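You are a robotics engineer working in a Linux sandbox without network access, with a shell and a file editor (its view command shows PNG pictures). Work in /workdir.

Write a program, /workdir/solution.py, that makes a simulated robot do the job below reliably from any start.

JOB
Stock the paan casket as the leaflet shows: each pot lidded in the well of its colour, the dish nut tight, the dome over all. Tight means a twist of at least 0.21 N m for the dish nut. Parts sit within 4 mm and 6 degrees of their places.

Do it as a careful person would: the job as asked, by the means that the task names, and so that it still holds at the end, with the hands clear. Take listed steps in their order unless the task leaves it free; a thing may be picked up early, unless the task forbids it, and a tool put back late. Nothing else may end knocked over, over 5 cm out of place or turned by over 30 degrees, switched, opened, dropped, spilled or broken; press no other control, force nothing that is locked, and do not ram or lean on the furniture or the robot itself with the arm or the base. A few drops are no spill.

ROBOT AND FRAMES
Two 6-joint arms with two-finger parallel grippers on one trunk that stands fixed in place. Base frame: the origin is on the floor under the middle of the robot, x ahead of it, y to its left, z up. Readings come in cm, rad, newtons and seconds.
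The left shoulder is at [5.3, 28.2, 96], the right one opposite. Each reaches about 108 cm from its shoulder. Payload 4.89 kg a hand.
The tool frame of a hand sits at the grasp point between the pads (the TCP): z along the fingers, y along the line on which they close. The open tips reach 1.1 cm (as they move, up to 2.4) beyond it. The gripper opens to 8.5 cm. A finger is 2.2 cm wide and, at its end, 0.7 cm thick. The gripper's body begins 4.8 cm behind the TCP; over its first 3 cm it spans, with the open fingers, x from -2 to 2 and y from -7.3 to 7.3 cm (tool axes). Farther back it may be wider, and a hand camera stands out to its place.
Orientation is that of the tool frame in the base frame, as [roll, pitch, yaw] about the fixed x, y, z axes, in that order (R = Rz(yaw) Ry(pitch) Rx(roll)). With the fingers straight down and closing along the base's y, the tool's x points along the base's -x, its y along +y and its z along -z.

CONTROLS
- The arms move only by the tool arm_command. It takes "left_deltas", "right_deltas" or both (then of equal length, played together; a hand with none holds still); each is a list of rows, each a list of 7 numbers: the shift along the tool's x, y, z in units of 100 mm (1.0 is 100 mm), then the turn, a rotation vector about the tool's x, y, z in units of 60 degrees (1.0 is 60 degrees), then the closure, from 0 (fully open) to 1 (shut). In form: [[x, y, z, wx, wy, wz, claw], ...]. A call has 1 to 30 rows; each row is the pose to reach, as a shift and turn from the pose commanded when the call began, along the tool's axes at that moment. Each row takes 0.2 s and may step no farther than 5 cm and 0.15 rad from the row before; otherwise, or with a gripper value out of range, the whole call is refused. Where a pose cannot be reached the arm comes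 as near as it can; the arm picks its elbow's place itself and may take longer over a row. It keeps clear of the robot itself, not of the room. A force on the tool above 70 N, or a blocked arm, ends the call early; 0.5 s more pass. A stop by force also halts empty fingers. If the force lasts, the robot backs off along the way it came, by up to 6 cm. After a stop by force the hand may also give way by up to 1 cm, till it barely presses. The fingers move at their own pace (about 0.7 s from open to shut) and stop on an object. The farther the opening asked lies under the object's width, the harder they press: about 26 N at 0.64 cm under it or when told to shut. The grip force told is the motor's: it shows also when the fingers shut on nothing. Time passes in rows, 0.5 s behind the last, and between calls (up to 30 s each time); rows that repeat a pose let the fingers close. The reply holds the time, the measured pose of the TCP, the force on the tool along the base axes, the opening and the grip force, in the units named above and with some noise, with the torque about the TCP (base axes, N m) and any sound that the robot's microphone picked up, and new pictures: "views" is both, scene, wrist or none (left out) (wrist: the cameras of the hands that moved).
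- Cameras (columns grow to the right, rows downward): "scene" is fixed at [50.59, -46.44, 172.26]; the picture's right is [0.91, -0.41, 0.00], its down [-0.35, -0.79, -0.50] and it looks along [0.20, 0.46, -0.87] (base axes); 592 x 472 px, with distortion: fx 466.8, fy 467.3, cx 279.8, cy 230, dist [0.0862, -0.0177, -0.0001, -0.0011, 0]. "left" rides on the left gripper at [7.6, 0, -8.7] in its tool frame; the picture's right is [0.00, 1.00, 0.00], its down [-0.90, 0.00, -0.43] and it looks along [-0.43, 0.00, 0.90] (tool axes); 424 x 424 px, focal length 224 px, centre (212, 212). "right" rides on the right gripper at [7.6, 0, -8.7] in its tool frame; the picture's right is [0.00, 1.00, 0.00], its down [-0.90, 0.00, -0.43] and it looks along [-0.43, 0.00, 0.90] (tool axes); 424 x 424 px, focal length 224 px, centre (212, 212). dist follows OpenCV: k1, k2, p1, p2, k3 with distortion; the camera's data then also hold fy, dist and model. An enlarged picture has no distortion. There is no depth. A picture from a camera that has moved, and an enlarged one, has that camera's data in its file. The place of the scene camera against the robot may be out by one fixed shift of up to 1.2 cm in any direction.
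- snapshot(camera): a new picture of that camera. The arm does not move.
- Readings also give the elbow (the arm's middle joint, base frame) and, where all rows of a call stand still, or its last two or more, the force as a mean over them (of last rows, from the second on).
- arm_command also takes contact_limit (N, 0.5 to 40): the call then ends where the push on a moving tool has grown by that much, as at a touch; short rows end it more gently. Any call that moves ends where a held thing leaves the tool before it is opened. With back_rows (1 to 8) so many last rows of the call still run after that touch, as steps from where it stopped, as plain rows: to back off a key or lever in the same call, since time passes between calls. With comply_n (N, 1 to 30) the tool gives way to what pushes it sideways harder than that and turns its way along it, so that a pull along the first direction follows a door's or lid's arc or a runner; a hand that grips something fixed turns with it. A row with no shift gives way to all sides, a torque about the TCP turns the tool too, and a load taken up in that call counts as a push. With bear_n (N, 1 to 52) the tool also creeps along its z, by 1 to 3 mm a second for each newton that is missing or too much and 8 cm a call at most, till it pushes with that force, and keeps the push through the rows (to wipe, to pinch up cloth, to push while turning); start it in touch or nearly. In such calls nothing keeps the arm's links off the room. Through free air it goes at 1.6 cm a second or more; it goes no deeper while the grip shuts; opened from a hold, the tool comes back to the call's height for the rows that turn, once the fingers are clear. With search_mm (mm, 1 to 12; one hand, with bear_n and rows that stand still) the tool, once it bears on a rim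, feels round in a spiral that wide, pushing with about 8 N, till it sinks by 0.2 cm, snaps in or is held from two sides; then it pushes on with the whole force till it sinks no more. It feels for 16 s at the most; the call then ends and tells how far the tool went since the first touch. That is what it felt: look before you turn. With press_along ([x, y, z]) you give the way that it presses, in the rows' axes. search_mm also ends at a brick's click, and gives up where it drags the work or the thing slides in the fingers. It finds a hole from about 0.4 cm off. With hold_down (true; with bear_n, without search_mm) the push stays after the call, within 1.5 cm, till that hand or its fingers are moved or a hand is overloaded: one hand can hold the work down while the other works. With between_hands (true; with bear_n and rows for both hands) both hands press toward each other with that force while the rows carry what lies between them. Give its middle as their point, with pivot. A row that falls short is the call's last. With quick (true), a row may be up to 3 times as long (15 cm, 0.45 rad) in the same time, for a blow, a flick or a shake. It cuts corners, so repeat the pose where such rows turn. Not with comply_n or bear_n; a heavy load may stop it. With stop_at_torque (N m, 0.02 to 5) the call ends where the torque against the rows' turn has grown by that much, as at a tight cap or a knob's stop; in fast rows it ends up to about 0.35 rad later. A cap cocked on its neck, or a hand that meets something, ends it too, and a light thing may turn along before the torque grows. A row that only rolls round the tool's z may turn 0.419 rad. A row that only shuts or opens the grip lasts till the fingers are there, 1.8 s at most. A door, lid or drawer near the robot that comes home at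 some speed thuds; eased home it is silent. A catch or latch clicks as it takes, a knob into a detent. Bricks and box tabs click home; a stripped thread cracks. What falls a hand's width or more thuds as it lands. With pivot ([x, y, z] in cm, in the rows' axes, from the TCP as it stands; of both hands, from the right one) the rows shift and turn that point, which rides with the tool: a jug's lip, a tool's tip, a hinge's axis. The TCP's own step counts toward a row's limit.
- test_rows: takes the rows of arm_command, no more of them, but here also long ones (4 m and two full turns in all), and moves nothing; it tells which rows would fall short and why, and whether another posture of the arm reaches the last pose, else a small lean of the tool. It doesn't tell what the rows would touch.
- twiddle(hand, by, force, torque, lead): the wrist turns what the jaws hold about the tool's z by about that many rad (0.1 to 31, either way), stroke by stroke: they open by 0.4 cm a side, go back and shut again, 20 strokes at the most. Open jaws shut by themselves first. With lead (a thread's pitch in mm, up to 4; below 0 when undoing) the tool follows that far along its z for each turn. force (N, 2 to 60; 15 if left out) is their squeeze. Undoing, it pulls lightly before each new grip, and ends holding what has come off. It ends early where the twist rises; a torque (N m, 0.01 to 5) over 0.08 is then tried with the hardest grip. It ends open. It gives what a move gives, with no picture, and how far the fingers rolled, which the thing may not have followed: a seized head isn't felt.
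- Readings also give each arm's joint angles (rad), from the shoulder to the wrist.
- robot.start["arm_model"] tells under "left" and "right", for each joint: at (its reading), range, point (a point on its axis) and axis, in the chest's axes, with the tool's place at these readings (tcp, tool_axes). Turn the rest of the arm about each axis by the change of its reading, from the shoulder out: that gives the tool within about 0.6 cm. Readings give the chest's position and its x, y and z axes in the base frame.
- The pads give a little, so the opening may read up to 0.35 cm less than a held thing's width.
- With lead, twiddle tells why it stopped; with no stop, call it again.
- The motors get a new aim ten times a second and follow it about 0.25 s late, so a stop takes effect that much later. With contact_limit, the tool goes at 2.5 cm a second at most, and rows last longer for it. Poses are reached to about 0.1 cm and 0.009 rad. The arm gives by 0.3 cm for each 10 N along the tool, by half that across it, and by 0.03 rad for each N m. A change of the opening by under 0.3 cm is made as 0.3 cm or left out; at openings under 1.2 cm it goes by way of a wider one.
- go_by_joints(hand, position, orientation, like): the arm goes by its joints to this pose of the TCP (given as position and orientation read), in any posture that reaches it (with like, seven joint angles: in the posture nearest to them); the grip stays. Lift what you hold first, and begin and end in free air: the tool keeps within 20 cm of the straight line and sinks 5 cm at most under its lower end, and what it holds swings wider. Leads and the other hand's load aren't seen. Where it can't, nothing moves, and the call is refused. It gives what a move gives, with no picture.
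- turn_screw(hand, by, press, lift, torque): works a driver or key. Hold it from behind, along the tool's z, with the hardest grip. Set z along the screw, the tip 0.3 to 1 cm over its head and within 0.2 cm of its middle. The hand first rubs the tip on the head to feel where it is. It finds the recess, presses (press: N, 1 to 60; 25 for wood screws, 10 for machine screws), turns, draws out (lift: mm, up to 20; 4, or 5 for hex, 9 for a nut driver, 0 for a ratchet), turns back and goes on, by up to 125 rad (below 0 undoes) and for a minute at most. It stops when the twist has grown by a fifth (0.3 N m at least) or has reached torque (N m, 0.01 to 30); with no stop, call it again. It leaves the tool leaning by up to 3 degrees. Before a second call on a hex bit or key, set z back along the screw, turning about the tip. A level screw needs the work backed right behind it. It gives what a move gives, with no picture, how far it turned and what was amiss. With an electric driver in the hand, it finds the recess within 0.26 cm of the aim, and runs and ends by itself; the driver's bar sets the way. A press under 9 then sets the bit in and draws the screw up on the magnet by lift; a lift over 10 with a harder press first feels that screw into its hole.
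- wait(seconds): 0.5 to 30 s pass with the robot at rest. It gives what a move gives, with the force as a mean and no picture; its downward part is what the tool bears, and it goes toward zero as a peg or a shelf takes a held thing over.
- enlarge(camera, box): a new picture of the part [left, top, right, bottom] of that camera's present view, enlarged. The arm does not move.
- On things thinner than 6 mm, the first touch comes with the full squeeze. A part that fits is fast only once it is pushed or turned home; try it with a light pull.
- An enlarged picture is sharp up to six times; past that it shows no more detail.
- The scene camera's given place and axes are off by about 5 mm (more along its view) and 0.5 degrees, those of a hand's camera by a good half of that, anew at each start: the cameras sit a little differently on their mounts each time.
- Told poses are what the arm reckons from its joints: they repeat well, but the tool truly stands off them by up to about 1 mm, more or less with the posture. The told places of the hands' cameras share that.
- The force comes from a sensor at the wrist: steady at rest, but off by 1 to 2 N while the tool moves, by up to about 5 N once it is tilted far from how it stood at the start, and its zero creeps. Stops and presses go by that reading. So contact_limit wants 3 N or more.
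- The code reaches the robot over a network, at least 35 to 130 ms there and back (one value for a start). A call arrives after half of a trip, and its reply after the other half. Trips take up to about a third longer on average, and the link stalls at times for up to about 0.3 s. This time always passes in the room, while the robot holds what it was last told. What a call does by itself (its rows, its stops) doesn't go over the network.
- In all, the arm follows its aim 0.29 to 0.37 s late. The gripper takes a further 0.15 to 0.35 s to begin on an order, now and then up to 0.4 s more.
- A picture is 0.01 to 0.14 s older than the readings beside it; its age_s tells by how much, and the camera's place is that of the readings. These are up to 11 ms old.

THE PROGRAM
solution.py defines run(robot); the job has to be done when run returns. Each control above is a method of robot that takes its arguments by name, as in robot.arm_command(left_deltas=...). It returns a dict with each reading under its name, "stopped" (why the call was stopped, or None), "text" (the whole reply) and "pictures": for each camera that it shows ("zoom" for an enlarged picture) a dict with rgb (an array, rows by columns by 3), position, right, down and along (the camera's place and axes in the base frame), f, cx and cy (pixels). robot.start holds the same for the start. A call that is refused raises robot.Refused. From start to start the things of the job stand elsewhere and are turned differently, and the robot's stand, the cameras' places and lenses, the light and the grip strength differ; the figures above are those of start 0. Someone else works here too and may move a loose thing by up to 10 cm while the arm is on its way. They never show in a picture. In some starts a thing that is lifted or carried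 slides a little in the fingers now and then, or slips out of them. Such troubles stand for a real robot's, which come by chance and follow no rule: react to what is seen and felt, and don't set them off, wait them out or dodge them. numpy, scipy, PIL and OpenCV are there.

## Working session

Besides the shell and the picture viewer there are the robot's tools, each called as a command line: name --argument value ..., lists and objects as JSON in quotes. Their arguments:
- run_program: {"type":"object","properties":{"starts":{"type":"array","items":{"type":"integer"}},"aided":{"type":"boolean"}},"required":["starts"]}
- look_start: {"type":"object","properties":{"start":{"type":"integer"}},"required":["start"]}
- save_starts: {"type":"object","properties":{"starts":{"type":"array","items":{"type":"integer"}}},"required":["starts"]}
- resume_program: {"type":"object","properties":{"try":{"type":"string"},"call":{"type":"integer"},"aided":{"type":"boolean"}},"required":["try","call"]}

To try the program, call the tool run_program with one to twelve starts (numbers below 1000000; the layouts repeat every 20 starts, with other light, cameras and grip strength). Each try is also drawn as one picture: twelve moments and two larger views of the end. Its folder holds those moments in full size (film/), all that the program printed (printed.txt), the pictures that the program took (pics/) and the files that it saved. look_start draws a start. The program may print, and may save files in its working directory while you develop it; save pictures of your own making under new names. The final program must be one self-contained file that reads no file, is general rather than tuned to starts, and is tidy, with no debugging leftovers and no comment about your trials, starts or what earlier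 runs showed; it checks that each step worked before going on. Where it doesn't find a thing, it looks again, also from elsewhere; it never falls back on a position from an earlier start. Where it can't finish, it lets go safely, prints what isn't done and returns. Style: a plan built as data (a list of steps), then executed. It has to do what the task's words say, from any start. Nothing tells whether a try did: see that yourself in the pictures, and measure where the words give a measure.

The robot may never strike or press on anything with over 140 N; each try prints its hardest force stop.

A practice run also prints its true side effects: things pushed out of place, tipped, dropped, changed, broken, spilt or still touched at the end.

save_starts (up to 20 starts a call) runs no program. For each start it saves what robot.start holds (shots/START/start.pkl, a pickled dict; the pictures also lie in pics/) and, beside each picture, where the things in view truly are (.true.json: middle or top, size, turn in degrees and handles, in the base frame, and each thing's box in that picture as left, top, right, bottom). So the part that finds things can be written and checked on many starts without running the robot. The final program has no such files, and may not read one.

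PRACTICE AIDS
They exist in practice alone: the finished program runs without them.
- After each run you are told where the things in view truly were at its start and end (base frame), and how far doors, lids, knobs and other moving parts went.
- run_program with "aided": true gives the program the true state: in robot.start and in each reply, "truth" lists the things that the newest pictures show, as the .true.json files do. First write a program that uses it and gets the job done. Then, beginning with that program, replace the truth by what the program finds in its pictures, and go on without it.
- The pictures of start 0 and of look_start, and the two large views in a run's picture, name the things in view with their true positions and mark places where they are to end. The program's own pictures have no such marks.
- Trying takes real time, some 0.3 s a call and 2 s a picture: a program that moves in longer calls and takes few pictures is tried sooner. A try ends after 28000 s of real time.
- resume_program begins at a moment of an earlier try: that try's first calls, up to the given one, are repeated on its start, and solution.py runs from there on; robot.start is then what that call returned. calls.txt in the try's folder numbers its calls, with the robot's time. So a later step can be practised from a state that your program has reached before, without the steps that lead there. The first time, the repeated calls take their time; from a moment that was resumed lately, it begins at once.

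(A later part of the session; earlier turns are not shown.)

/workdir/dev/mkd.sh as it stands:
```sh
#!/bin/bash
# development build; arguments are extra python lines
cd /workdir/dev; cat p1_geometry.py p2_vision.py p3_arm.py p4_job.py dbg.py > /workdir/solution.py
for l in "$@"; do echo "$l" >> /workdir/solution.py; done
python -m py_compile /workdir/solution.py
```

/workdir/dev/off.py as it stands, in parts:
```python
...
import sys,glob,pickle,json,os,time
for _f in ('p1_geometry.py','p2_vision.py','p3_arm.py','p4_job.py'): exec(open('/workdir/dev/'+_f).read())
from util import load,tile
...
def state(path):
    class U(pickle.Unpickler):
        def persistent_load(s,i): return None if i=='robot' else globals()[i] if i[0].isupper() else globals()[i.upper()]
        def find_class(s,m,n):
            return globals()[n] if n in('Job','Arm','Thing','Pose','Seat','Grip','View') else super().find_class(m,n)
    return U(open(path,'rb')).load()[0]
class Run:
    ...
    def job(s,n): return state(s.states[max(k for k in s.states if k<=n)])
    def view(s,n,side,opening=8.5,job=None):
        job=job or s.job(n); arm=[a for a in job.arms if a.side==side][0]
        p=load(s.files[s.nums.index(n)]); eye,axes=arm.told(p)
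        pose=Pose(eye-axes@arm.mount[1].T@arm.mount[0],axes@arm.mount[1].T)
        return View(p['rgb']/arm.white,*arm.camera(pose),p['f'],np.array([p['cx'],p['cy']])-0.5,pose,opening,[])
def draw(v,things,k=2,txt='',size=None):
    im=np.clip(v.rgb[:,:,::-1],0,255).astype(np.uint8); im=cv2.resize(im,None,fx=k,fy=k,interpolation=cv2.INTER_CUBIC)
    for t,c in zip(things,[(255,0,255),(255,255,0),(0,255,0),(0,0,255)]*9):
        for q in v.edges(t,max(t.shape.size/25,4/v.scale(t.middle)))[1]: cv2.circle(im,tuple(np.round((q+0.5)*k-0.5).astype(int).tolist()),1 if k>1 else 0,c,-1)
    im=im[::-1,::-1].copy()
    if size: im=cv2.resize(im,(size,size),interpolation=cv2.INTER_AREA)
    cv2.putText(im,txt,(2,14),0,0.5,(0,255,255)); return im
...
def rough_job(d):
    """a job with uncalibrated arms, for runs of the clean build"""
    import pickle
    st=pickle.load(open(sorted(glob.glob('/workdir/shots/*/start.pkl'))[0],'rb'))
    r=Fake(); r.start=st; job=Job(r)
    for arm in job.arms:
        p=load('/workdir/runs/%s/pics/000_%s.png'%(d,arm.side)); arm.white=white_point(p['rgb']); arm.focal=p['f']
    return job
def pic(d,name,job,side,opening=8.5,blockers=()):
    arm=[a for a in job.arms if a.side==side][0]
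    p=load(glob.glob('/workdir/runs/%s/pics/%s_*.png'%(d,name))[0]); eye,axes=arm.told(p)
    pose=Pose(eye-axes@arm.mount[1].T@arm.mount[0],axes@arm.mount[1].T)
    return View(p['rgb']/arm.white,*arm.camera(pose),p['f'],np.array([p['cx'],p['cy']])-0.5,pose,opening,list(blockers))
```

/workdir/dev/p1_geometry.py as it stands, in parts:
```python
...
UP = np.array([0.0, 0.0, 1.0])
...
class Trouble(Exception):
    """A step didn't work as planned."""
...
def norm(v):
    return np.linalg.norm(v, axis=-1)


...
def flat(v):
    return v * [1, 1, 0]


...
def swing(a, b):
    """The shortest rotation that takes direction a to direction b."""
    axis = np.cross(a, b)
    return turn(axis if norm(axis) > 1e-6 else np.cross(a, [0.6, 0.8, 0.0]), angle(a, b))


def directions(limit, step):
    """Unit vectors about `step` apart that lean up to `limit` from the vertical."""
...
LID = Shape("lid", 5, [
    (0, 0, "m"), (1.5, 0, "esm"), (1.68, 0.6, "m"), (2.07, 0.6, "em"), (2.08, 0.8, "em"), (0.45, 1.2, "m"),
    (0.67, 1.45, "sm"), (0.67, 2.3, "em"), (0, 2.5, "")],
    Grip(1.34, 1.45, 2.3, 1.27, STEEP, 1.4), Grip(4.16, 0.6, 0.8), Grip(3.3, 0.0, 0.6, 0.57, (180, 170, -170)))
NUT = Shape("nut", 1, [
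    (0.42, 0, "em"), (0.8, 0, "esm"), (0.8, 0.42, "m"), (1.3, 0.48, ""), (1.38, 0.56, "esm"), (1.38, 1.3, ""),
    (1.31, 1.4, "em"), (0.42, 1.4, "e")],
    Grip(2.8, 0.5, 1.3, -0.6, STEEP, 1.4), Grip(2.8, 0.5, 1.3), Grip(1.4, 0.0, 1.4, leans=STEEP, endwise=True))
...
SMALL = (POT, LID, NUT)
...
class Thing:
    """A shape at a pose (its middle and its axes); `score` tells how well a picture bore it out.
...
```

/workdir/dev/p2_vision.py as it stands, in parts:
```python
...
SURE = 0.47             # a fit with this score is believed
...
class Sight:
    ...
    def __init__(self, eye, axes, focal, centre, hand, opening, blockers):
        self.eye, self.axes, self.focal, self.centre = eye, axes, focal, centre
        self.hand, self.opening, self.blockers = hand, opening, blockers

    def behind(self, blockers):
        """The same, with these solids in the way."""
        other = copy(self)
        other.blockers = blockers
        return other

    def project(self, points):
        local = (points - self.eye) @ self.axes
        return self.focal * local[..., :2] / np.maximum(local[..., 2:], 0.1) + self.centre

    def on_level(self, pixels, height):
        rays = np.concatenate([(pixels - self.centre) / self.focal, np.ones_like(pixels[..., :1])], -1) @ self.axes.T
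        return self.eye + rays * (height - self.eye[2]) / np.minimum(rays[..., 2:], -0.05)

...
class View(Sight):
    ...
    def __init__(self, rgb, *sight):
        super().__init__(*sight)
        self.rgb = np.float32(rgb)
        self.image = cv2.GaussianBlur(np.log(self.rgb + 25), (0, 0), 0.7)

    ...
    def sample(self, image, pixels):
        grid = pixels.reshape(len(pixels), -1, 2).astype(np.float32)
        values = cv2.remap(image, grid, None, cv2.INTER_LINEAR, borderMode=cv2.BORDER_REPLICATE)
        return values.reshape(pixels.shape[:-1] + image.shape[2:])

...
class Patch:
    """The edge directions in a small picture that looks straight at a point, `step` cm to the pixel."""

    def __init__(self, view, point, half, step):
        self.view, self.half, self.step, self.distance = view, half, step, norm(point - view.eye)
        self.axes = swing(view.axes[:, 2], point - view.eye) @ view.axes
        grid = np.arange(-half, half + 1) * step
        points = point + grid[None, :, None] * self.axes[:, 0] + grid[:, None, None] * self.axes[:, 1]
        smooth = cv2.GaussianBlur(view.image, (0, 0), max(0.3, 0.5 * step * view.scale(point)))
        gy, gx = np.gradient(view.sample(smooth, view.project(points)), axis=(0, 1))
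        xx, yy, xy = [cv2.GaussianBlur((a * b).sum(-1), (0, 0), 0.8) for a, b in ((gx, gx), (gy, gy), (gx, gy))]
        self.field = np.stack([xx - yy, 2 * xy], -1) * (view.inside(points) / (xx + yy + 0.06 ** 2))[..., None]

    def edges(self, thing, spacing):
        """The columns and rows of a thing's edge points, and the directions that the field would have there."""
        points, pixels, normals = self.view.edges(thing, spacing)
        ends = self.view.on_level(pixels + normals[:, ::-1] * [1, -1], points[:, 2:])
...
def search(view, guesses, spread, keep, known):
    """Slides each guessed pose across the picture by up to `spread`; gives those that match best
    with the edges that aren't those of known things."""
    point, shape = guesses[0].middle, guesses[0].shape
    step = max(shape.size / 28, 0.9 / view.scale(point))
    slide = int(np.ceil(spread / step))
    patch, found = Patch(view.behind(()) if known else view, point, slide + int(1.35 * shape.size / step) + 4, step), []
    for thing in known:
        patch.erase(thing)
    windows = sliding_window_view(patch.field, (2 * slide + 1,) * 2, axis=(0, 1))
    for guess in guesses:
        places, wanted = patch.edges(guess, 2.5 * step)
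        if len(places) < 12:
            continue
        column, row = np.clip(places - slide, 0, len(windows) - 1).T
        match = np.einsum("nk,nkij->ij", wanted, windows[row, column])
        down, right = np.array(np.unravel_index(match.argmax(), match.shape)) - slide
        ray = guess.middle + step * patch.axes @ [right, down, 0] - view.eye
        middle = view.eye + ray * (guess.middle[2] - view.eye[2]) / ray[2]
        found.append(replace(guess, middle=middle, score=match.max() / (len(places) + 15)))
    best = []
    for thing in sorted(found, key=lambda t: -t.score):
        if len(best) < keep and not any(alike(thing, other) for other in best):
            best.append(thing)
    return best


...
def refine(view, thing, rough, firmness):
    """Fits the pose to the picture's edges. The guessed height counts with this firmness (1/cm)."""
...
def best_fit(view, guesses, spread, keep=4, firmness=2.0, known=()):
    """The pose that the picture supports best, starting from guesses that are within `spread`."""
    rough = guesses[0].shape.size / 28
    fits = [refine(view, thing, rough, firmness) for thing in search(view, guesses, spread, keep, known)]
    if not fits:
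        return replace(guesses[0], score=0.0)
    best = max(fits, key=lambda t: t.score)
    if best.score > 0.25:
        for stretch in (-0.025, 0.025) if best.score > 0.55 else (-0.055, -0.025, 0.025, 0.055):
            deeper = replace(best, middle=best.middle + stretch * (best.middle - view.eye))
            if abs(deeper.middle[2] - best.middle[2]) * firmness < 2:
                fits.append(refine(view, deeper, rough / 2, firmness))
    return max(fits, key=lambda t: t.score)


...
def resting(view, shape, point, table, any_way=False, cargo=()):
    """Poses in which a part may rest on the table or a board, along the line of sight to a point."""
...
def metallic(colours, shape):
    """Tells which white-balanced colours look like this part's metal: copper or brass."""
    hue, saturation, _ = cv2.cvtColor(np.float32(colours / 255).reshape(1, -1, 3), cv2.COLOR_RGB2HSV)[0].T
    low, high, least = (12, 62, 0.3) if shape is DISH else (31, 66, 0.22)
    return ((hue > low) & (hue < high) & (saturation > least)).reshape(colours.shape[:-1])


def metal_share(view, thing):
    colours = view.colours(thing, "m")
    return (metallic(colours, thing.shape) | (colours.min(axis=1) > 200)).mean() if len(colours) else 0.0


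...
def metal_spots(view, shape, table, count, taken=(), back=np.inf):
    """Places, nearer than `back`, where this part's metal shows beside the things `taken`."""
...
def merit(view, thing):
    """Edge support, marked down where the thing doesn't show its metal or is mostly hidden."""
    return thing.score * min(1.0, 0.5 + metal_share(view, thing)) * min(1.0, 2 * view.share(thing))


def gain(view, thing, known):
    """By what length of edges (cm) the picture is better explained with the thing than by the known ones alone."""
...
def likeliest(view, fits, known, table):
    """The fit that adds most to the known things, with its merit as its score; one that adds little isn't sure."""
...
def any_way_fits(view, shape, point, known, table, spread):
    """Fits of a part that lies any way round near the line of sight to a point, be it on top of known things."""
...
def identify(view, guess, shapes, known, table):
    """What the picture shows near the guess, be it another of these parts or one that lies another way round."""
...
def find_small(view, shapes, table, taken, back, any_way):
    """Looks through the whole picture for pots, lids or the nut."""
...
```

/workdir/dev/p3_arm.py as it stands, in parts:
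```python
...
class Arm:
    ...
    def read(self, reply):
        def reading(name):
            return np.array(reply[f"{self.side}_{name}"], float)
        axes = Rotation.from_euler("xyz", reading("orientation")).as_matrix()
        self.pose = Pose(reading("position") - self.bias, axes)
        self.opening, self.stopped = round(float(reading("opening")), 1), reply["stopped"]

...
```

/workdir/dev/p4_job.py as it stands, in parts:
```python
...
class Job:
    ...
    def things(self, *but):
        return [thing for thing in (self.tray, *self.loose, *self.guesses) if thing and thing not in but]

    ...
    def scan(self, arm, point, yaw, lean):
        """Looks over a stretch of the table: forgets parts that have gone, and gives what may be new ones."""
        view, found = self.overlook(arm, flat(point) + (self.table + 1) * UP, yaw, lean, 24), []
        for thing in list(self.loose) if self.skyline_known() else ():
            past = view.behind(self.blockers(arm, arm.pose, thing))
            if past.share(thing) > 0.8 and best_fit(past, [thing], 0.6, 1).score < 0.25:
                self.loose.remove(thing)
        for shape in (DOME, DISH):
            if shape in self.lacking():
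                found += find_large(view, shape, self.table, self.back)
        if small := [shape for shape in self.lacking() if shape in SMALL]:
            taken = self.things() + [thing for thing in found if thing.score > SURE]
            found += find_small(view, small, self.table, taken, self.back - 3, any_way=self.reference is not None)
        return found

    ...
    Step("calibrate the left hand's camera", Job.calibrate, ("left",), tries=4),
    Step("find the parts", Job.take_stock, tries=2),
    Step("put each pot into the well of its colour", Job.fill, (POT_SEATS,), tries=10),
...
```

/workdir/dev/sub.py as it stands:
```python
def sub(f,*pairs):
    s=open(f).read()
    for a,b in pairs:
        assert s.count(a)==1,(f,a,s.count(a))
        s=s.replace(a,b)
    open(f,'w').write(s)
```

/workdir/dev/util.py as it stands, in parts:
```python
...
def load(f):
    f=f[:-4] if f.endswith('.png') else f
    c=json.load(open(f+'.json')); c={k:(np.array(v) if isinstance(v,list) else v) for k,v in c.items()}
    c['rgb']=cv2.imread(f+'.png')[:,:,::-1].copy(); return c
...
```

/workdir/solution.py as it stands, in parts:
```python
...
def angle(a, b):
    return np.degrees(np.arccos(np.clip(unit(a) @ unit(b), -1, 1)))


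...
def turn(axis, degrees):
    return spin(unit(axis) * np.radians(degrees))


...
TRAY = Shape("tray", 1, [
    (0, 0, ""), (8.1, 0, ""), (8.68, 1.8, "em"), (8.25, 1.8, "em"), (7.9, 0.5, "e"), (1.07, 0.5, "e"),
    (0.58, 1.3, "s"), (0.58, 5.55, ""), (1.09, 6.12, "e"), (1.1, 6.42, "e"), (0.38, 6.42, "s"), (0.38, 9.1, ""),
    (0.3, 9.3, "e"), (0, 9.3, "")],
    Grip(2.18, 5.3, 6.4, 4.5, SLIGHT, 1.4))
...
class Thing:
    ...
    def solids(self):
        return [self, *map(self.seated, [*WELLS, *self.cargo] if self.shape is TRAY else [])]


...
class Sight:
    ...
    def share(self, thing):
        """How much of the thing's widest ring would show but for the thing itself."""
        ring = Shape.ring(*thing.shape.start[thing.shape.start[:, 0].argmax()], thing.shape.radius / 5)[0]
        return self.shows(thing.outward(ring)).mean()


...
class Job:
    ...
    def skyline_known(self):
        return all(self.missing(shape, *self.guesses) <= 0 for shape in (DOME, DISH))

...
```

View /tmp/colours.png

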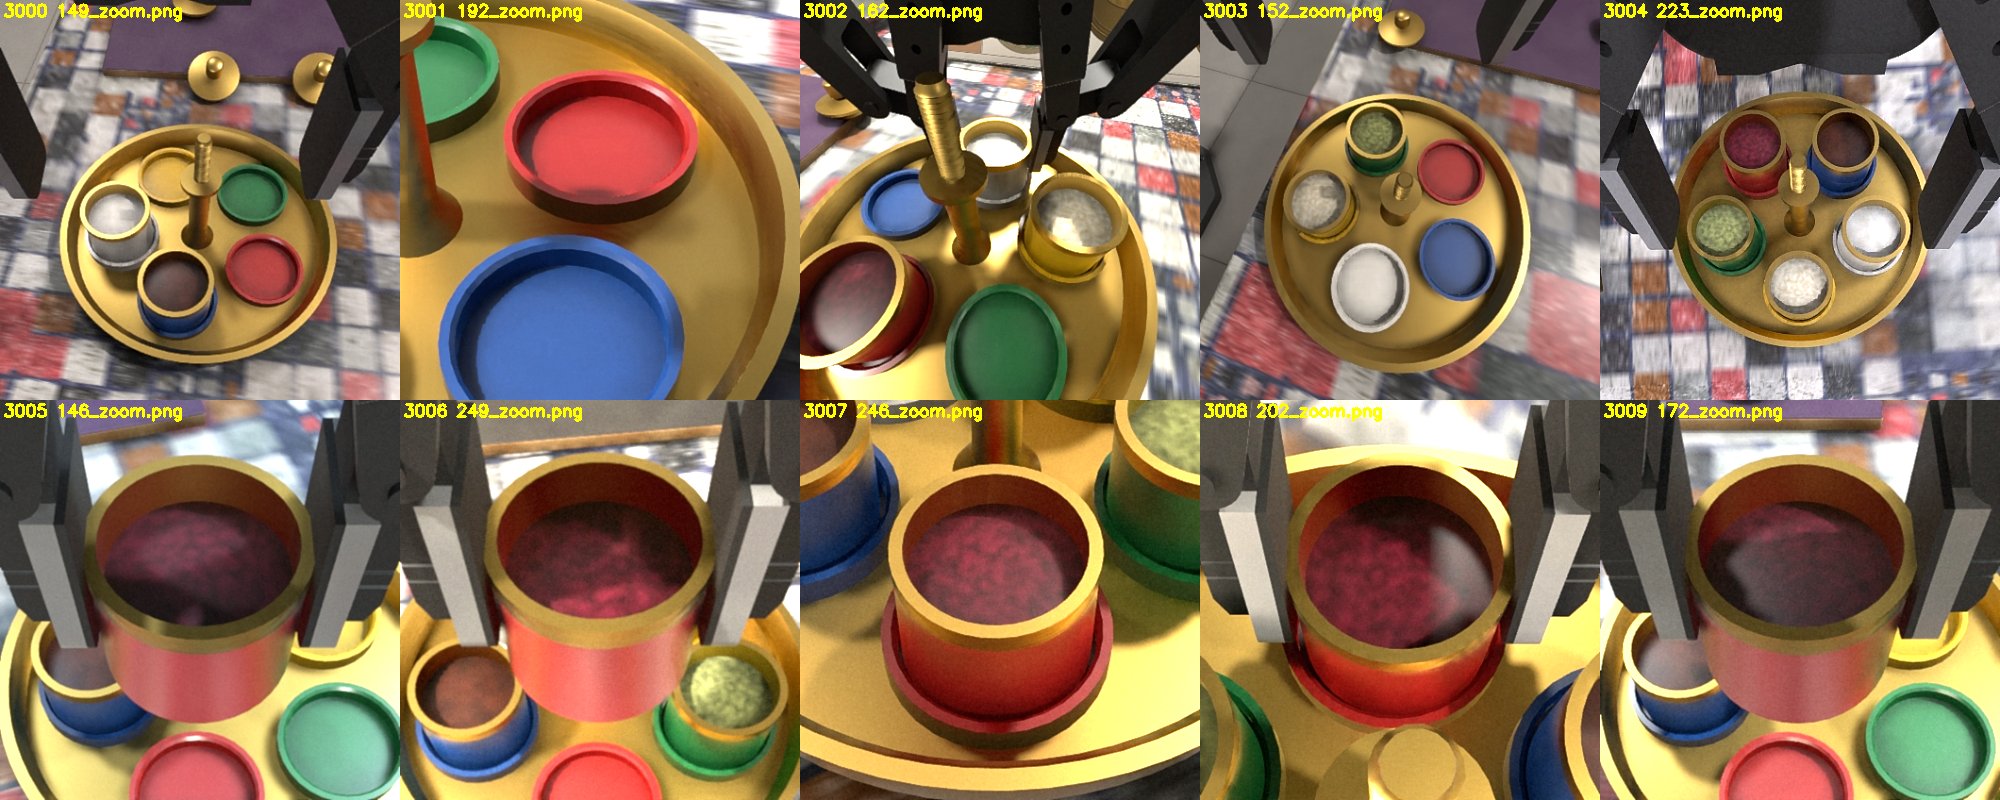

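View /tmp/m2.png

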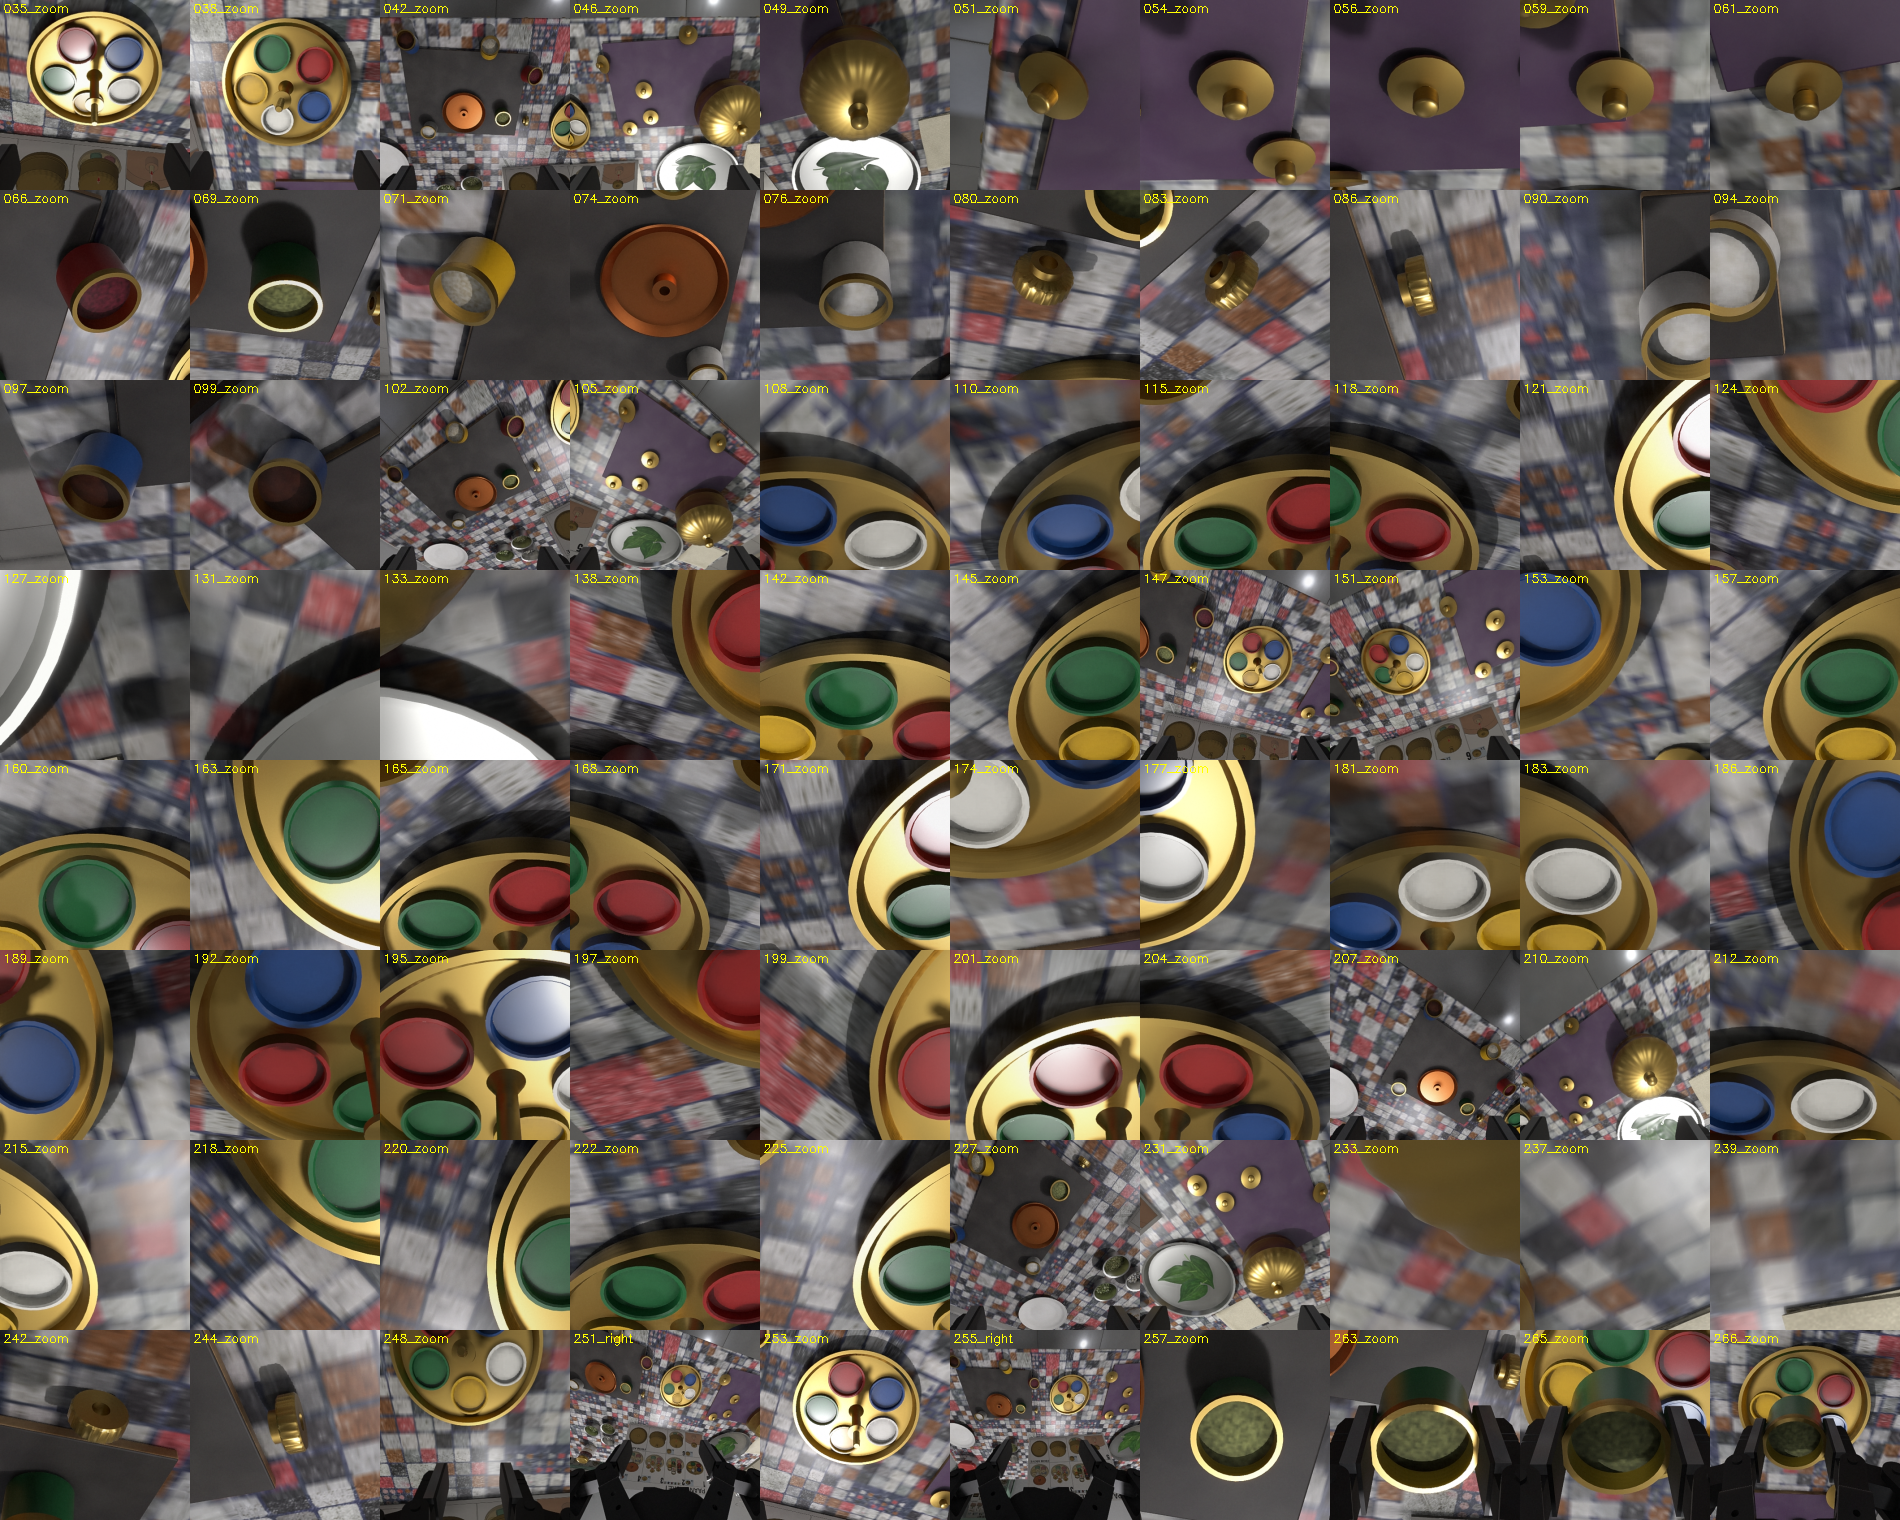

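```bash
cd /workdir/dev; cat > /tmp/d11.py <<'EOF'
exec(open('/workdir/dev/off.py').read())
d='029_start3001'; job=rough_job(d); ims=[]
truth=np.array([86.0,-10.2,77.3])
for n in ('080','083','086','242','244'):
    v=pic(d,n,job,'right')
    g=Thing(NUT,v.on_level(np.full(2,212.),77.3))
    t0=time.time(); t=identify(v,g,SMALL,[],76.0)
    print(n,t.shape.name,t.middle,t.axis,'tilt %.0f score %.2f'%(t.tilt,t.score),'raw %.2f metal %.2f gain %.1f'%(refine(v,t,0.02,0.3).score,metal_share(v,t),gain(v,t,[])),'guess',g.middle,'%.0fs'%(time.time()-t0))
    fits=[best_fit(v,[Thing(NUT,truth,swing(UP,a)) for a in directions(180,15) if -0.5<s*a[1]-1],1.5,6,0.7) for s in (1,-1)]
    for f in fits: print('    ',f.middle,f.axis,'%.2f'%f.score,'merit %.2f gain %.1f'%(merit(v,f),gain(v,f,[])))
    ims.append(draw(v,[t,max(fits,key=lambda f:f.score)],2,n,400))
cv2.imwrite('/tmp/m.png',np.hstack(ims))
for n in ('042','102','147','207','227'):
    v=pic(d,n,job,'right')
    sp=metal_spots(v,LID,76.0,20,[],103); k=[i for i,s in enumerate(sp) if norm(flat(s-truth))<2.5]
    print(n,'spots',len(sp),'nut at rank',k)
    for i in k:
        f=best_fit(v,resting(v,NUT,sp[i],76.0),1.8,2); print('    ',f.middle,f.axis,'%.2f merit %.2f'%(f.score,merit(v,f)))
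EOF
./py /tmp/d11.py
```

```text
080 nut [84.14 -9.34 78.42] [ 0.01 -0.68 -0.74] tilt 137 score 0.32 raw 0.56 metal 0.07 gain 3.4 guess [85.81 -9.5  77.3 ] 6s
     [ 87.48 -11.81  77.37] [0.03 0.83 0.56] 0.55 merit 0.32 gain 3.2
     [85.95 -9.37 76.96] [-0.04 -1.   -0.01] 0.39 merit 0.39 gain 1.1
083 nut [86.3  -9.96 77.  ] [ 0.04  1.   -0.  ] tilt 90 score 0.56 raw 0.56 metal 0.88 gain 4.3 guess [86.19 -9.56 77.3 ] 6s
     [86.3  -9.95 77.  ] [ 0.04  1.   -0.  ] 0.56 merit 0.56 gain 4.3
     [86.31 -9.46 77.01] [-0.04 -1.    0.01] 0.38 merit 0.38 gain 0.8
086 nut [ 86.18 -10.2   77.05] [ 0.04  1.   -0.  ] tilt 90 score 0.60 raw 0.59 metal 0.61 gain 4.3 guess [86.13 -9.76 77.3 ] 6s
     [ 86.18 -10.2   77.06] [ 0.04  1.   -0.  ] 0.60 merit 0.60 gain 4.4
     [ 87.14 -11.35  77.34] [-0.03 -0.96  0.28] 0.42 merit 0.32 gain 1.5
242 nut [ 86.19 -10.57  77.04] [ 0.04  1.   -0.01] tilt 91 score 0.61 raw 0.61 metal 0.99 gain 5.0 guess [ 86.13 -10.68  77.3 ] 6s
     [ 86.19 -10.57  77.04] [ 0.04  1.   -0.01] 0.61 merit 0.61 gain 5.0
     [ 87.54 -11.42  76.86] [ 0.01 -0.7   0.71] 0.46 merit 0.45 gain 2.1
244 nut [ 86.37 -10.31  77.07] [0.04 1.   0.  ] tilt 90 score 0.65 raw 0.65 metal 0.76 gain 5.1 guess [ 86.19 -10.33  77.3 ] 6s
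     [ 86.37 -10.31  77.07] [0.04 1.   0.  ] 0.65 merit 0.65 gain 5.2
     [85.59 -8.71 77.99] [-0.21 -0.96  0.19] 0.46 merit 0.40 gain 2.0
042 spots 20 nut at rank [9]
     [ 86.09 -10.41  77.55] [0.03 1.   0.03] 0.37 merit 0.37
102 spots 20 nut at rank [7]
     [ 84.44 -10.59  77.6 ] [-0.07  0.98 -0.16] 0.33 merit 0.28
147 spots 20 nut at rank []
207 spots 20 nut at rank [7]
     [85.74 -8.34 77.47] [-0.44  0.8   0.4 ] 0.38 merit 0.20
227 spots 20 nut at rank [4]
     [ 86.11 -10.51  77.55] [0.05 1.   0.01] 0.38 merit 0.38
```

View /tmp/m.png

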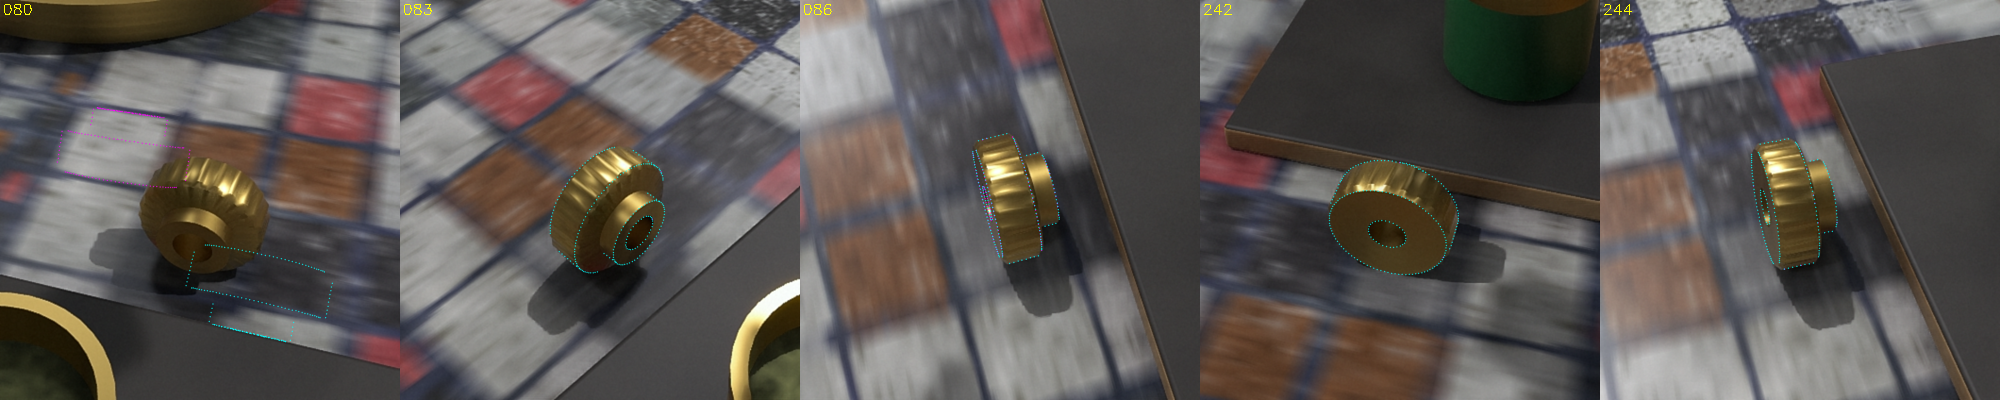

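```bash
cd /workdir/dev; ./mkd.sh "UNTIL=4"
```

```text
(no output)
```

run_program --starts '[3001]'

```text
start 3001: the program ran to its end; ended at 179 s after 64 calls; force stops 0; side effects: none; picture: runs/030_start3001/film.png
truly, at the start (base frame, cm): paan casket tray middle [86.9, 5.9, 80.6], turned -15.0 degrees; white pot middle [88.4, -36.8, 78.5], turned -104.0 degrees; pot lid middle [65.2, 40.9, 77.8], turned -108.0 degrees; blue pot middle [66.8, -38.9, 78.2], turned -119.0 degrees; pot lid middle [71.4, 20.8, 77.8], turned -145.0 degrees; red pot middle [73.6, -10.7, 78.2], turned -60.0 degrees; pot lid middle [77.6, 30.3, 78.0], turned -87.0 degrees; green pot middle [84.2, -16.8, 78.5], turned -2.0 degrees; pot lid middle [88.4, 25.6, 78.0], turned -87.0 degrees; yellow pot middle [67.9, -20.9, 78.3], turned 166.0 degrees; pot lid middle [85.0, 31.7, 78.0], turned -87.0 degrees; leaf dish middle [83.8, -27.1, 77.6], turned -92.0 degrees; casket dome middle [82.8, 51.6, 83.6], turned 5.0 degrees; dish nut middle [86.0, -10.2, 77.3], turned -2.0 degrees; pot board middle [79.5, -27.0, 76.4], turned -92.0 degrees; dome board middle [77.2, 36.8, 76.4], turned -87.0 degrees
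truly, at the end (base frame, cm): paan casket tray middle [86.9, 5.9, 80.6], turned -15.0 degrees; white pot middle [88.4, -36.8, 78.5], turned -104.0 degrees; pot lid middle [65.2, 40.9, 77.8], turned -108.0 degrees; pot lid middle [71.4, 20.8, 77.8], turned -145.0 degrees; red pot middle [73.6, -10.7, 78.2], turned -60.0 degrees; pot lid middle [77.6, 30.3, 78.0], turned -87.0 degrees; green pot middle [84.2, -16.8, 78.5], turned -2.0 degrees; pot lid middle [88.4, 25.6, 78.0], turned -87.0 degrees; yellow pot middle [67.9, -20.9, 78.3], turned 166.0 degrees; pot lid middle [85.0, 31.7, 78.0], turned -87.0 degrees; leaf dish middle [83.8, -27.1, 77.6], turned -92.0 degrees; casket dome middle [82.8, 51.6, 83.6], turned 5.0 degrees; dish nut middle [86.0, -10.2, 77.3], turned -2.0 degrees; pot board middle [79.5, -27.0, 76.4], turned -92.0 degrees; steel cup of fennel seeds middle [108.0, -25.0, 78.0], turned -90.0 degrees; leaflet middle [111.5, 6.5, 89.3], turned -86.0 degrees
done at 178.6 s, calls 64 cpu 47
```

```bash
cd /workdir/dev; cp old/final_candidate1.py ../solution.py; R=$(ls -d /workdir/runs/*_start3001 | tail -1); echo $R; grep -n "inspect\|identify\|  = \|> scan" $R/log.txt | sed 's/ c\[[^]]*\]//g; s/  */ /g' | cut -c1-110 | sed -n 28,66p
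```

```text
/workdir/runs/030_start3001
61: 149.3 #53 identify <pot [ 67.93 -20.94 78.38] t25 s0.82> cpu 1
62: 149.3 #53 = <pot [ 67.93 -20.94 78.38] t25 s0.82> 
63: 149.3 #53 > inspect <dish [ 83.92 -27.21 77.53] t1 s0.78>
64: 153.0 #55 identify <dish [ 83.86 -27.16 77.66] t0 s0.78> cpu 0
65: 153.0 #55 = <dish [ 83.86 -27.16 77.66] t0 s0.78> 
66: 153.0 #55 > inspect <pot [ 88.46 -36.89 78.61] t1 s0.56>
67: 155.4 #57 identify <pot [ 88.46 -36.89 78.62] t0 s0.83> cpu 1
68: 155.4 #57 = <pot [ 88.46 -36.89 78.62] t0 s0.83> 
69: 155.4 #57 > inspect <pot [ 66.89 -38.89 78.34] t19 s0.60>
70: 159.4 #59 identify <pot [ 66.85 -38.89 78.27] t19 s0.84> cpu 1
71: 159.4 #59 = <pot [ 66.85 -38.89 78.27] t19 s0.84> 
72: 159.4 #59 > inspect <nut [ 86.02 -10.38 77.72] t89 s0.37>
73: 168.5 #62 identify <nut [ 86.06 -10.28 77.38] t91 s0.61> cpu 6
74: 178.6 #64 identify <nut [ 86.06 -10.26 77.41] t90 s0.65> cpu 1
75: 178.6 #64 = <nut [ 86.06 -10.26 77.41] t90 s0.65> 
```

```bash
cd /workdir/dev; mkdir -p old/v6; cp p?_*.py old/v6/; cat > /tmp/e.py <<'EOF'
from sub import sub
sub('p2_vision.py',
('''    def __init__(self, view, point, half, step):
        self.view, self.half, self.step, self.distance = view, half, step, norm(point - view.eye)
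''','''    def __init__(self, view, shape, point, half, step):
        self.view, self.half, self.step, self.distance = view, half, step, norm(point - view.eye)
'''),
('''(xx + yy + 0.06 ** 2))[..., None]
''','''(xx + yy + 0.06 ** 2))[..., None]
        if shape in (LID, NUT):     # these are brass all over, so edges away from brass count less
            brass = np.float32(metallic(view.sample(view.rgb, view.project(points)), shape))
            self.field *= 0.5 + 0.5 * cv2.dilate(brass, np.ones((5, 5), np.uint8))[..., None]
'''),
('''    patch, found = Patch(view.behind(()) if known else view, point, slide + int(1.35 * shape.size / step) + 4, step), []
''','''    half, found = slide + int(1.35 * shape.size / step) + 4, []
    patch = Patch(view.behind(()) if known else view, shape, point, half, step)
'''),
('''    best = max(fits, key=lambda t: t.score)
    if best.score > 0.25:
''','''    best = max(fits, key=lambda t: t.score)
    if best.shape in (LID, NUT):
        fits = [best := max(fits, key=lambda t: merit(view, t))]
    if best.score > 0.25:
'''))
EOF
PYTHONPATH=. ./py /tmp/e.py
cat > /tmp/cmp.py <<'EOF'
import sys,re,random
ver=sys.argv[1]; part=int(sys.argv[2]); N=int(sys.argv[3])
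src=open('/workdir/dev/off.py').read()
if ver=='old': src=src.replace("'/workdir/dev/'+_f","'/workdir/dev/old/v6/'+_f")
exec(src)
cases=[]
for d in sorted(glob.glob('/workdir/runs/02[028]_start*'))+sorted(glob.glob('/workdir/runs/01[5678]_start*')):
    if not os.path.exists(d+'/log.txt') or 'RESUME=' in open(d+'/solution.py').read()[-300:]: continue
    for l in open(d+'/log.txt'):
        m=re.search(r'#(\d+)\s+identify <(nut|lid) \[([^\]]*)\] t(\d+) s([\d.]+)',l)
        if m and float(m[5])>0.55 and (m[2]=='nut' or int(m[4])>35): cases.append((os.path.basename(d),int(m[1]),m[2],np.array(m[3].split(),float),int(m[4])))
random.seed(1); random.shuffle(cases); cases=cases[:150]
for i,(d,n,name,mid,tilt) in enumerate(cases):
    if i%N!=part: continue
    try:
        r=Run(d); job=r.job(n); p=load(r.files[r.nums.index(n)])
        log=open(r.d+'/log.txt').read()
        best=None
        for side in('left','right'):
            v=r.view(n,side,job=job); shape=NUT if name=='nut' else LID
            f=best_fit(v,[Thing(shape,mid,swing(UP,a)) for a in directions(180,15) if abs(angle(a,UP)-tilt)<10],0.4,3,3.0)
            if best is None or norm(f.middle-mid)<best[0]: best=(norm(f.middle-mid),v)
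        v=best[1]; known=[job.tray]+[t for t in job.loose if norm(t.middle-mid)>2.5]
        v=v.behind([s for t in known for s in t.solids()])
        rng=np.random.default_rng(i); pt=mid+[*rng.uniform(-1,1,2),0]
        t0=time.process_time(); t=likeliest(v,any_way_fits(v,shape,pt,known,job.table,3.0),known,job.table)
        ok=norm(t.middle-mid)<0.9 and abs(t.tilt-tilt)<15 and t.score>=SURE
        print(ver,d,n,name,tilt,int(ok),'%.2f %.2f %.1f'%(t.score,norm(t.middle-mid),time.process_time()-t0),flush=True)
    except Exception as e: print(ver,d,n,'skip',repr(e)[:60])
EOF
nproc; for v in old new; do for k in 0 1 2 3; do ./py /tmp/cmp.py $v $k 4 > /tmp/cmp_$v$k.txt 2>&1 & done; done; wait; for v in old new; do cat /tmp/cmp_$v?.txt | awk -v v=$v '$4=="skip"{s++;next}{n[$4]++;k[$4]+=$6;c+=$9}END{for(x in n)print v,x,k[x]"/"n[x]; print "skip",s,"cpu",c}'; done; cat /tmp/cmp_*.txt | awk '$4!="skip"{key=$2" "$3" "$4" "$5; r[key]=r[key]" | "$1" "$6" "$7" "$8; s[key]+=$6}END{for(k in r) if(s[k]==1) print k,r[k]}'; ./py /tmp/d11.py | grep -v "^   "
```

```text
2
old nut 81/85
old lid 9/12
skip  cpu 370.6
new nut 81/85
new lid 9/12
skip  cpu 378.2
028_start2013 83 nut 135  | new 0 0.62 1.59 | old 1 0.60 0.04
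020_start1011 70 nut 62  | new 1 0.60 0.13 | old 0 0.27 2.35
080 nut [85.94 -9.91 77.01] [0.05 1.   0.  ] tilt 90 score 0.51 raw 0.51 metal 0.97 gain 3.5 guess [85.81 -9.5  77.3 ] 6s
083 nut [86.3  -9.96 77.  ] [ 0.04  1.   -0.  ] tilt 90 score 0.56 raw 0.56 metal 0.88 gain 4.3 guess [86.19 -9.56 77.3 ] 6s
086 nut [ 86.18 -10.2   77.05] [ 0.04  1.   -0.  ] tilt 90 score 0.60 raw 0.60 metal 0.62 gain 4.3 guess [86.13 -9.76 77.3 ] 6s
242 nut [ 86.19 -10.57  77.04] [ 0.04  1.   -0.01] tilt 91 score 0.61 raw 0.61 metal 0.99 gain 5.0 guess [ 86.13 -10.68  77.3 ] 6s
244 nut [ 86.37 -10.31  77.07] [0.04 1.   0.  ] tilt 90 score 0.65 raw 0.65 metal 0.76 gain 5.2 guess [ 86.19 -10.33  77.3 ] 6s
042 spots 20 nut at rank [9]
102 spots 20 nut at rank [7]
147 spots 20 nut at rank []
207 spots 20 nut at rank [7]
227 spots 20 nut at rank [4]
```

```bash
cd /workdir/dev; cat > /tmp/cmp2.py <<'EOF'
import sys,re
ver=sys.argv[1]
src=open('/workdir/dev/off.py').read()
if ver=='old': src=src.replace("'/workdir/dev/'+_f","'/workdir/dev/old/v6/'+_f")
exec(src)
for d in sorted(glob.glob('/workdir/runs/02[028]_start*')):
    r=Run(os.path.basename(d))
    st=[f for f in glob.glob(d+'/state_*_s4.pkl')]
    if not st: continue
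    job=state(min(st,key=lambda f:int(f.split('_')[-2])))
    L=open(d+'/log.txt').read().split('\n')
    sc=[(i,l) for i,l in enumerate(L) if '> scan' in l][:2]
    for i,l in sc:
        side=l.split()[4]; n=int(re.search(r'#(\d+)',L[i+1])[1]); v=r.view(n,side,job=job)
        taken=[job.tray]+[t for t in job.loose if t.shape not in SMALL]
        found=find_small(v,SMALL,job.table,taken,job.back-3,False)
        parts=[t for t in job.loose if t.shape in SMALL and (t.middle[1]>job.tray.middle[1])==(side=='left')]
        def sc_(t): return max([f.score for f in found if norm(flat(f.middle-t.middle))<2]+[0])
        false=[f.score for f in found if all(norm(flat(f.middle-t.middle))>2 for t in job.loose)]
        for t in parts: print(t.shape.name,d[-4:],'%.2f'%sc_(t),flush=True)
        print('false',d[-4:],sum(s>0.33 for s in false),flush=True)
EOF
(./py /tmp/cmp2.py old > /tmp/s_old.txt 2>&1 &  ./py /tmp/cmp2.py new > /tmp/s_new.txt 2>&1 & wait); for v in old new; do awk -v v=$v '$1=="false"{f+=$3;next}{n[$1]++;s[$1]+=$3;m[$1]+=($3<=0.33)}END{for(x in n)print v,x,"n",n[x],"mean",s[x]/n[x],"missed",m[x]; print v,"false",f}' /tmp/s_$v.txt; done
```

```text
Still running in the background as job /tmp/bash_jobs.1000/699d74310466 (pid 12547).
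```

```bash
cd /workdir/dev; cat > /tmp/cmp3.py <<'EOF'
import re
exec(open('/workdir/dev/off.py').read())
out=[]
for d in sorted(glob.glob('/workdir/runs/0[12]?_start*')):
    if int(os.path.basename(d)[:3])<14 or not os.path.exists(d+'/log.txt') or 'RESUME=' in open(d+'/solution.py').read()[-300:]: continue
    try:
        r=Run(os.path.basename(d)); L=open(d+'/log.txt').read().split('\n')
        for i,l in enumerate(L):
            if '> scan' not in l: continue
            side=l.split()[4]; n=int(re.search(r'#(\d+)',L[i+1])[1]); job=r.job(n)
            if not job.skyline_known() or n not in r.nums: continue
            v=r.view(n,side,job=job); past=v.behind([s for t in job.loose for s in t.solids()])
            if past.share(job.tray)>0.8: out.append((round(float(best_fit(past,[job.tray],0.6,1).score),2),os.path.basename(d),n,len(job.tray.cargo)))
    except Exception as e: print(d,repr(e)[:50])
print(len(out)); print(sorted(out)[:14]); print(np.median([o[0] for o in out]))
job=rough_job('029_start3001')
for n,side in(('147','right'),('151','left')):
    v=pic('029_start3001',n,job,side); t=Thing(TRAY,np.array([86.9,5.9,80.65]),turn(UP,-15+18))
    print(n,v.share(t),best_fit(v,[t],0.6,1).score)
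EOF
./py /tmp/cmp3.py
```

```text
16
[(0.48, '020_start1011', 312, 7), (0.54, '028_start2011', 313, 9), (0.56, '020_start1015', 409, 11), (0.57, '028_start2011', 346, 9), (0.58, '028_start2011', 343, 9), (0.59, '020_start1015', 387, 11), (0.62, '018_start215', 365, 5), (0.63, '028_start2010', 113, 1), (0.64, '014_start11', 139, 0), (0.64, '015_start16', 210, 0), (0.65, '014_start11', 169, 0), (0.66, '014_start11', 172, 0), (0.66, '020_start1015', 413, 11), (0.67, '018_start210', 425, 7)]
0.635
147 1.0 0.11236587802585955
151 1.0 0.11016852764894126
```

```bash
cat /tmp/bash_jobs.1000/699d74310466/stdout; paste /tmp/s_old.txt /tmp/s_new.txt | awk '$1=="nut"{printf "%s:%s>%s ",$2,$3,$6} $1=="lid"&&($3<0.4||$6<0.4){printf "L%s:%s>%s ",$2,$3,$6}'; echo
```

```text
old nut n 31 mean 0.446774 missed 7
old lid n 155 mean 0.631935 missed 0
old pot n 155 mean 0.618323 missed 4
old false 11
new nut n 31 mean 0.485806 missed 3
new lid n 155 mean 0.631871 missed 0
new pot n 155 mean 0.618452 missed 4
new false 11
1009:0.63>0.63 1010:0.51>0.51 1011:0.50>0.50 1012:0.27>0.27 1013:0.26>0.33 1014:0.00>0.23 1015:0.60>0.60 1016:0.47>0.47 1017:0.61>0.61 1018:0.51>0.51 1019:0.50>0.50 2000:0.54>0.54 2001:0.00>0.34 2002:0.43>0.43 2003:0.60>0.60 2004:0.57>0.57 2005:0.57>0.57 2006:0.54>0.54 2007:0.58>0.58 2008:0.43>0.43 2009:0.62>0.62 2010:0.45>0.45 2011:0.56>0.56 2012:0.30>0.39 2013:0.23>0.36 2014:0.00>0.35 2015:0.60>0.60 2016:0.44>0.44 2017:0.60>0.60 2018:0.49>0.49 2019:0.44>0.44 
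```

```bash
cd /workdir/dev; cat > /tmp/e.py <<'EOF'
from sub import sub
sub('p4_job.py',
('''        for thing in list(self.loose) if self.skyline_known() else ():
''','''        for thing in self.things() if self.skyline_known() else ():
'''),
('''.score < 0.25:
                self.loose.remove(thing)
''','''.score < 0.25:
                if thing is self.tray:
                    raise Trouble("the tray isn't where it was")
                self.loose.remove(thing)
'''),
('Job.take_stock, tries=2)','Job.take_stock, tries=4)'))
EOF
PYTHONPATH=. ./py /tmp/e.py; grep -n "self.guesses" p4_job.py; ./mkd.sh "UNTIL=4" "_fs=find_small" "def find_small(*a,**k): return [t for t in _fs(*a,**k) if t.shape is not NUT or _S.get('ok')]" "_rc=Job.recover" "def _r2(self): _S['ok']=1; _rc(self)" "Job.recover=_r2" "_sc=Job.scan" "def _s2(self,*a):" "    if not _S.get('moved') and self.skyline_known(): _S['moved']=1; self.tray=replace(self.tray,middle=self.tray.middle+[8,0,0])" "    return _sc(self,*a)" "Job.scan=_s2"
```

```text
27:        self.guesses = []           # what may be parts, still to be looked at closely
40:        return [thing for thing in (self.tray, *self.loose, *self.guesses) if thing and thing not in but]
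50:        return all(self.missing(shape, *self.guesses) <= 0 for shape in (DOME, DISH))
323:            self.guesses = []
327:            self.guesses = sorted(guesses, key=lambda t: (t.shape is not DOME, t.score < SURE, -t.middle[1]))
328:            while self.guesses and self.lacking():
329:                thing = self.inspect(self.guesses[0])
330:                del self.guesses[0]
336:        self.guesses, self.astray = [], None
```

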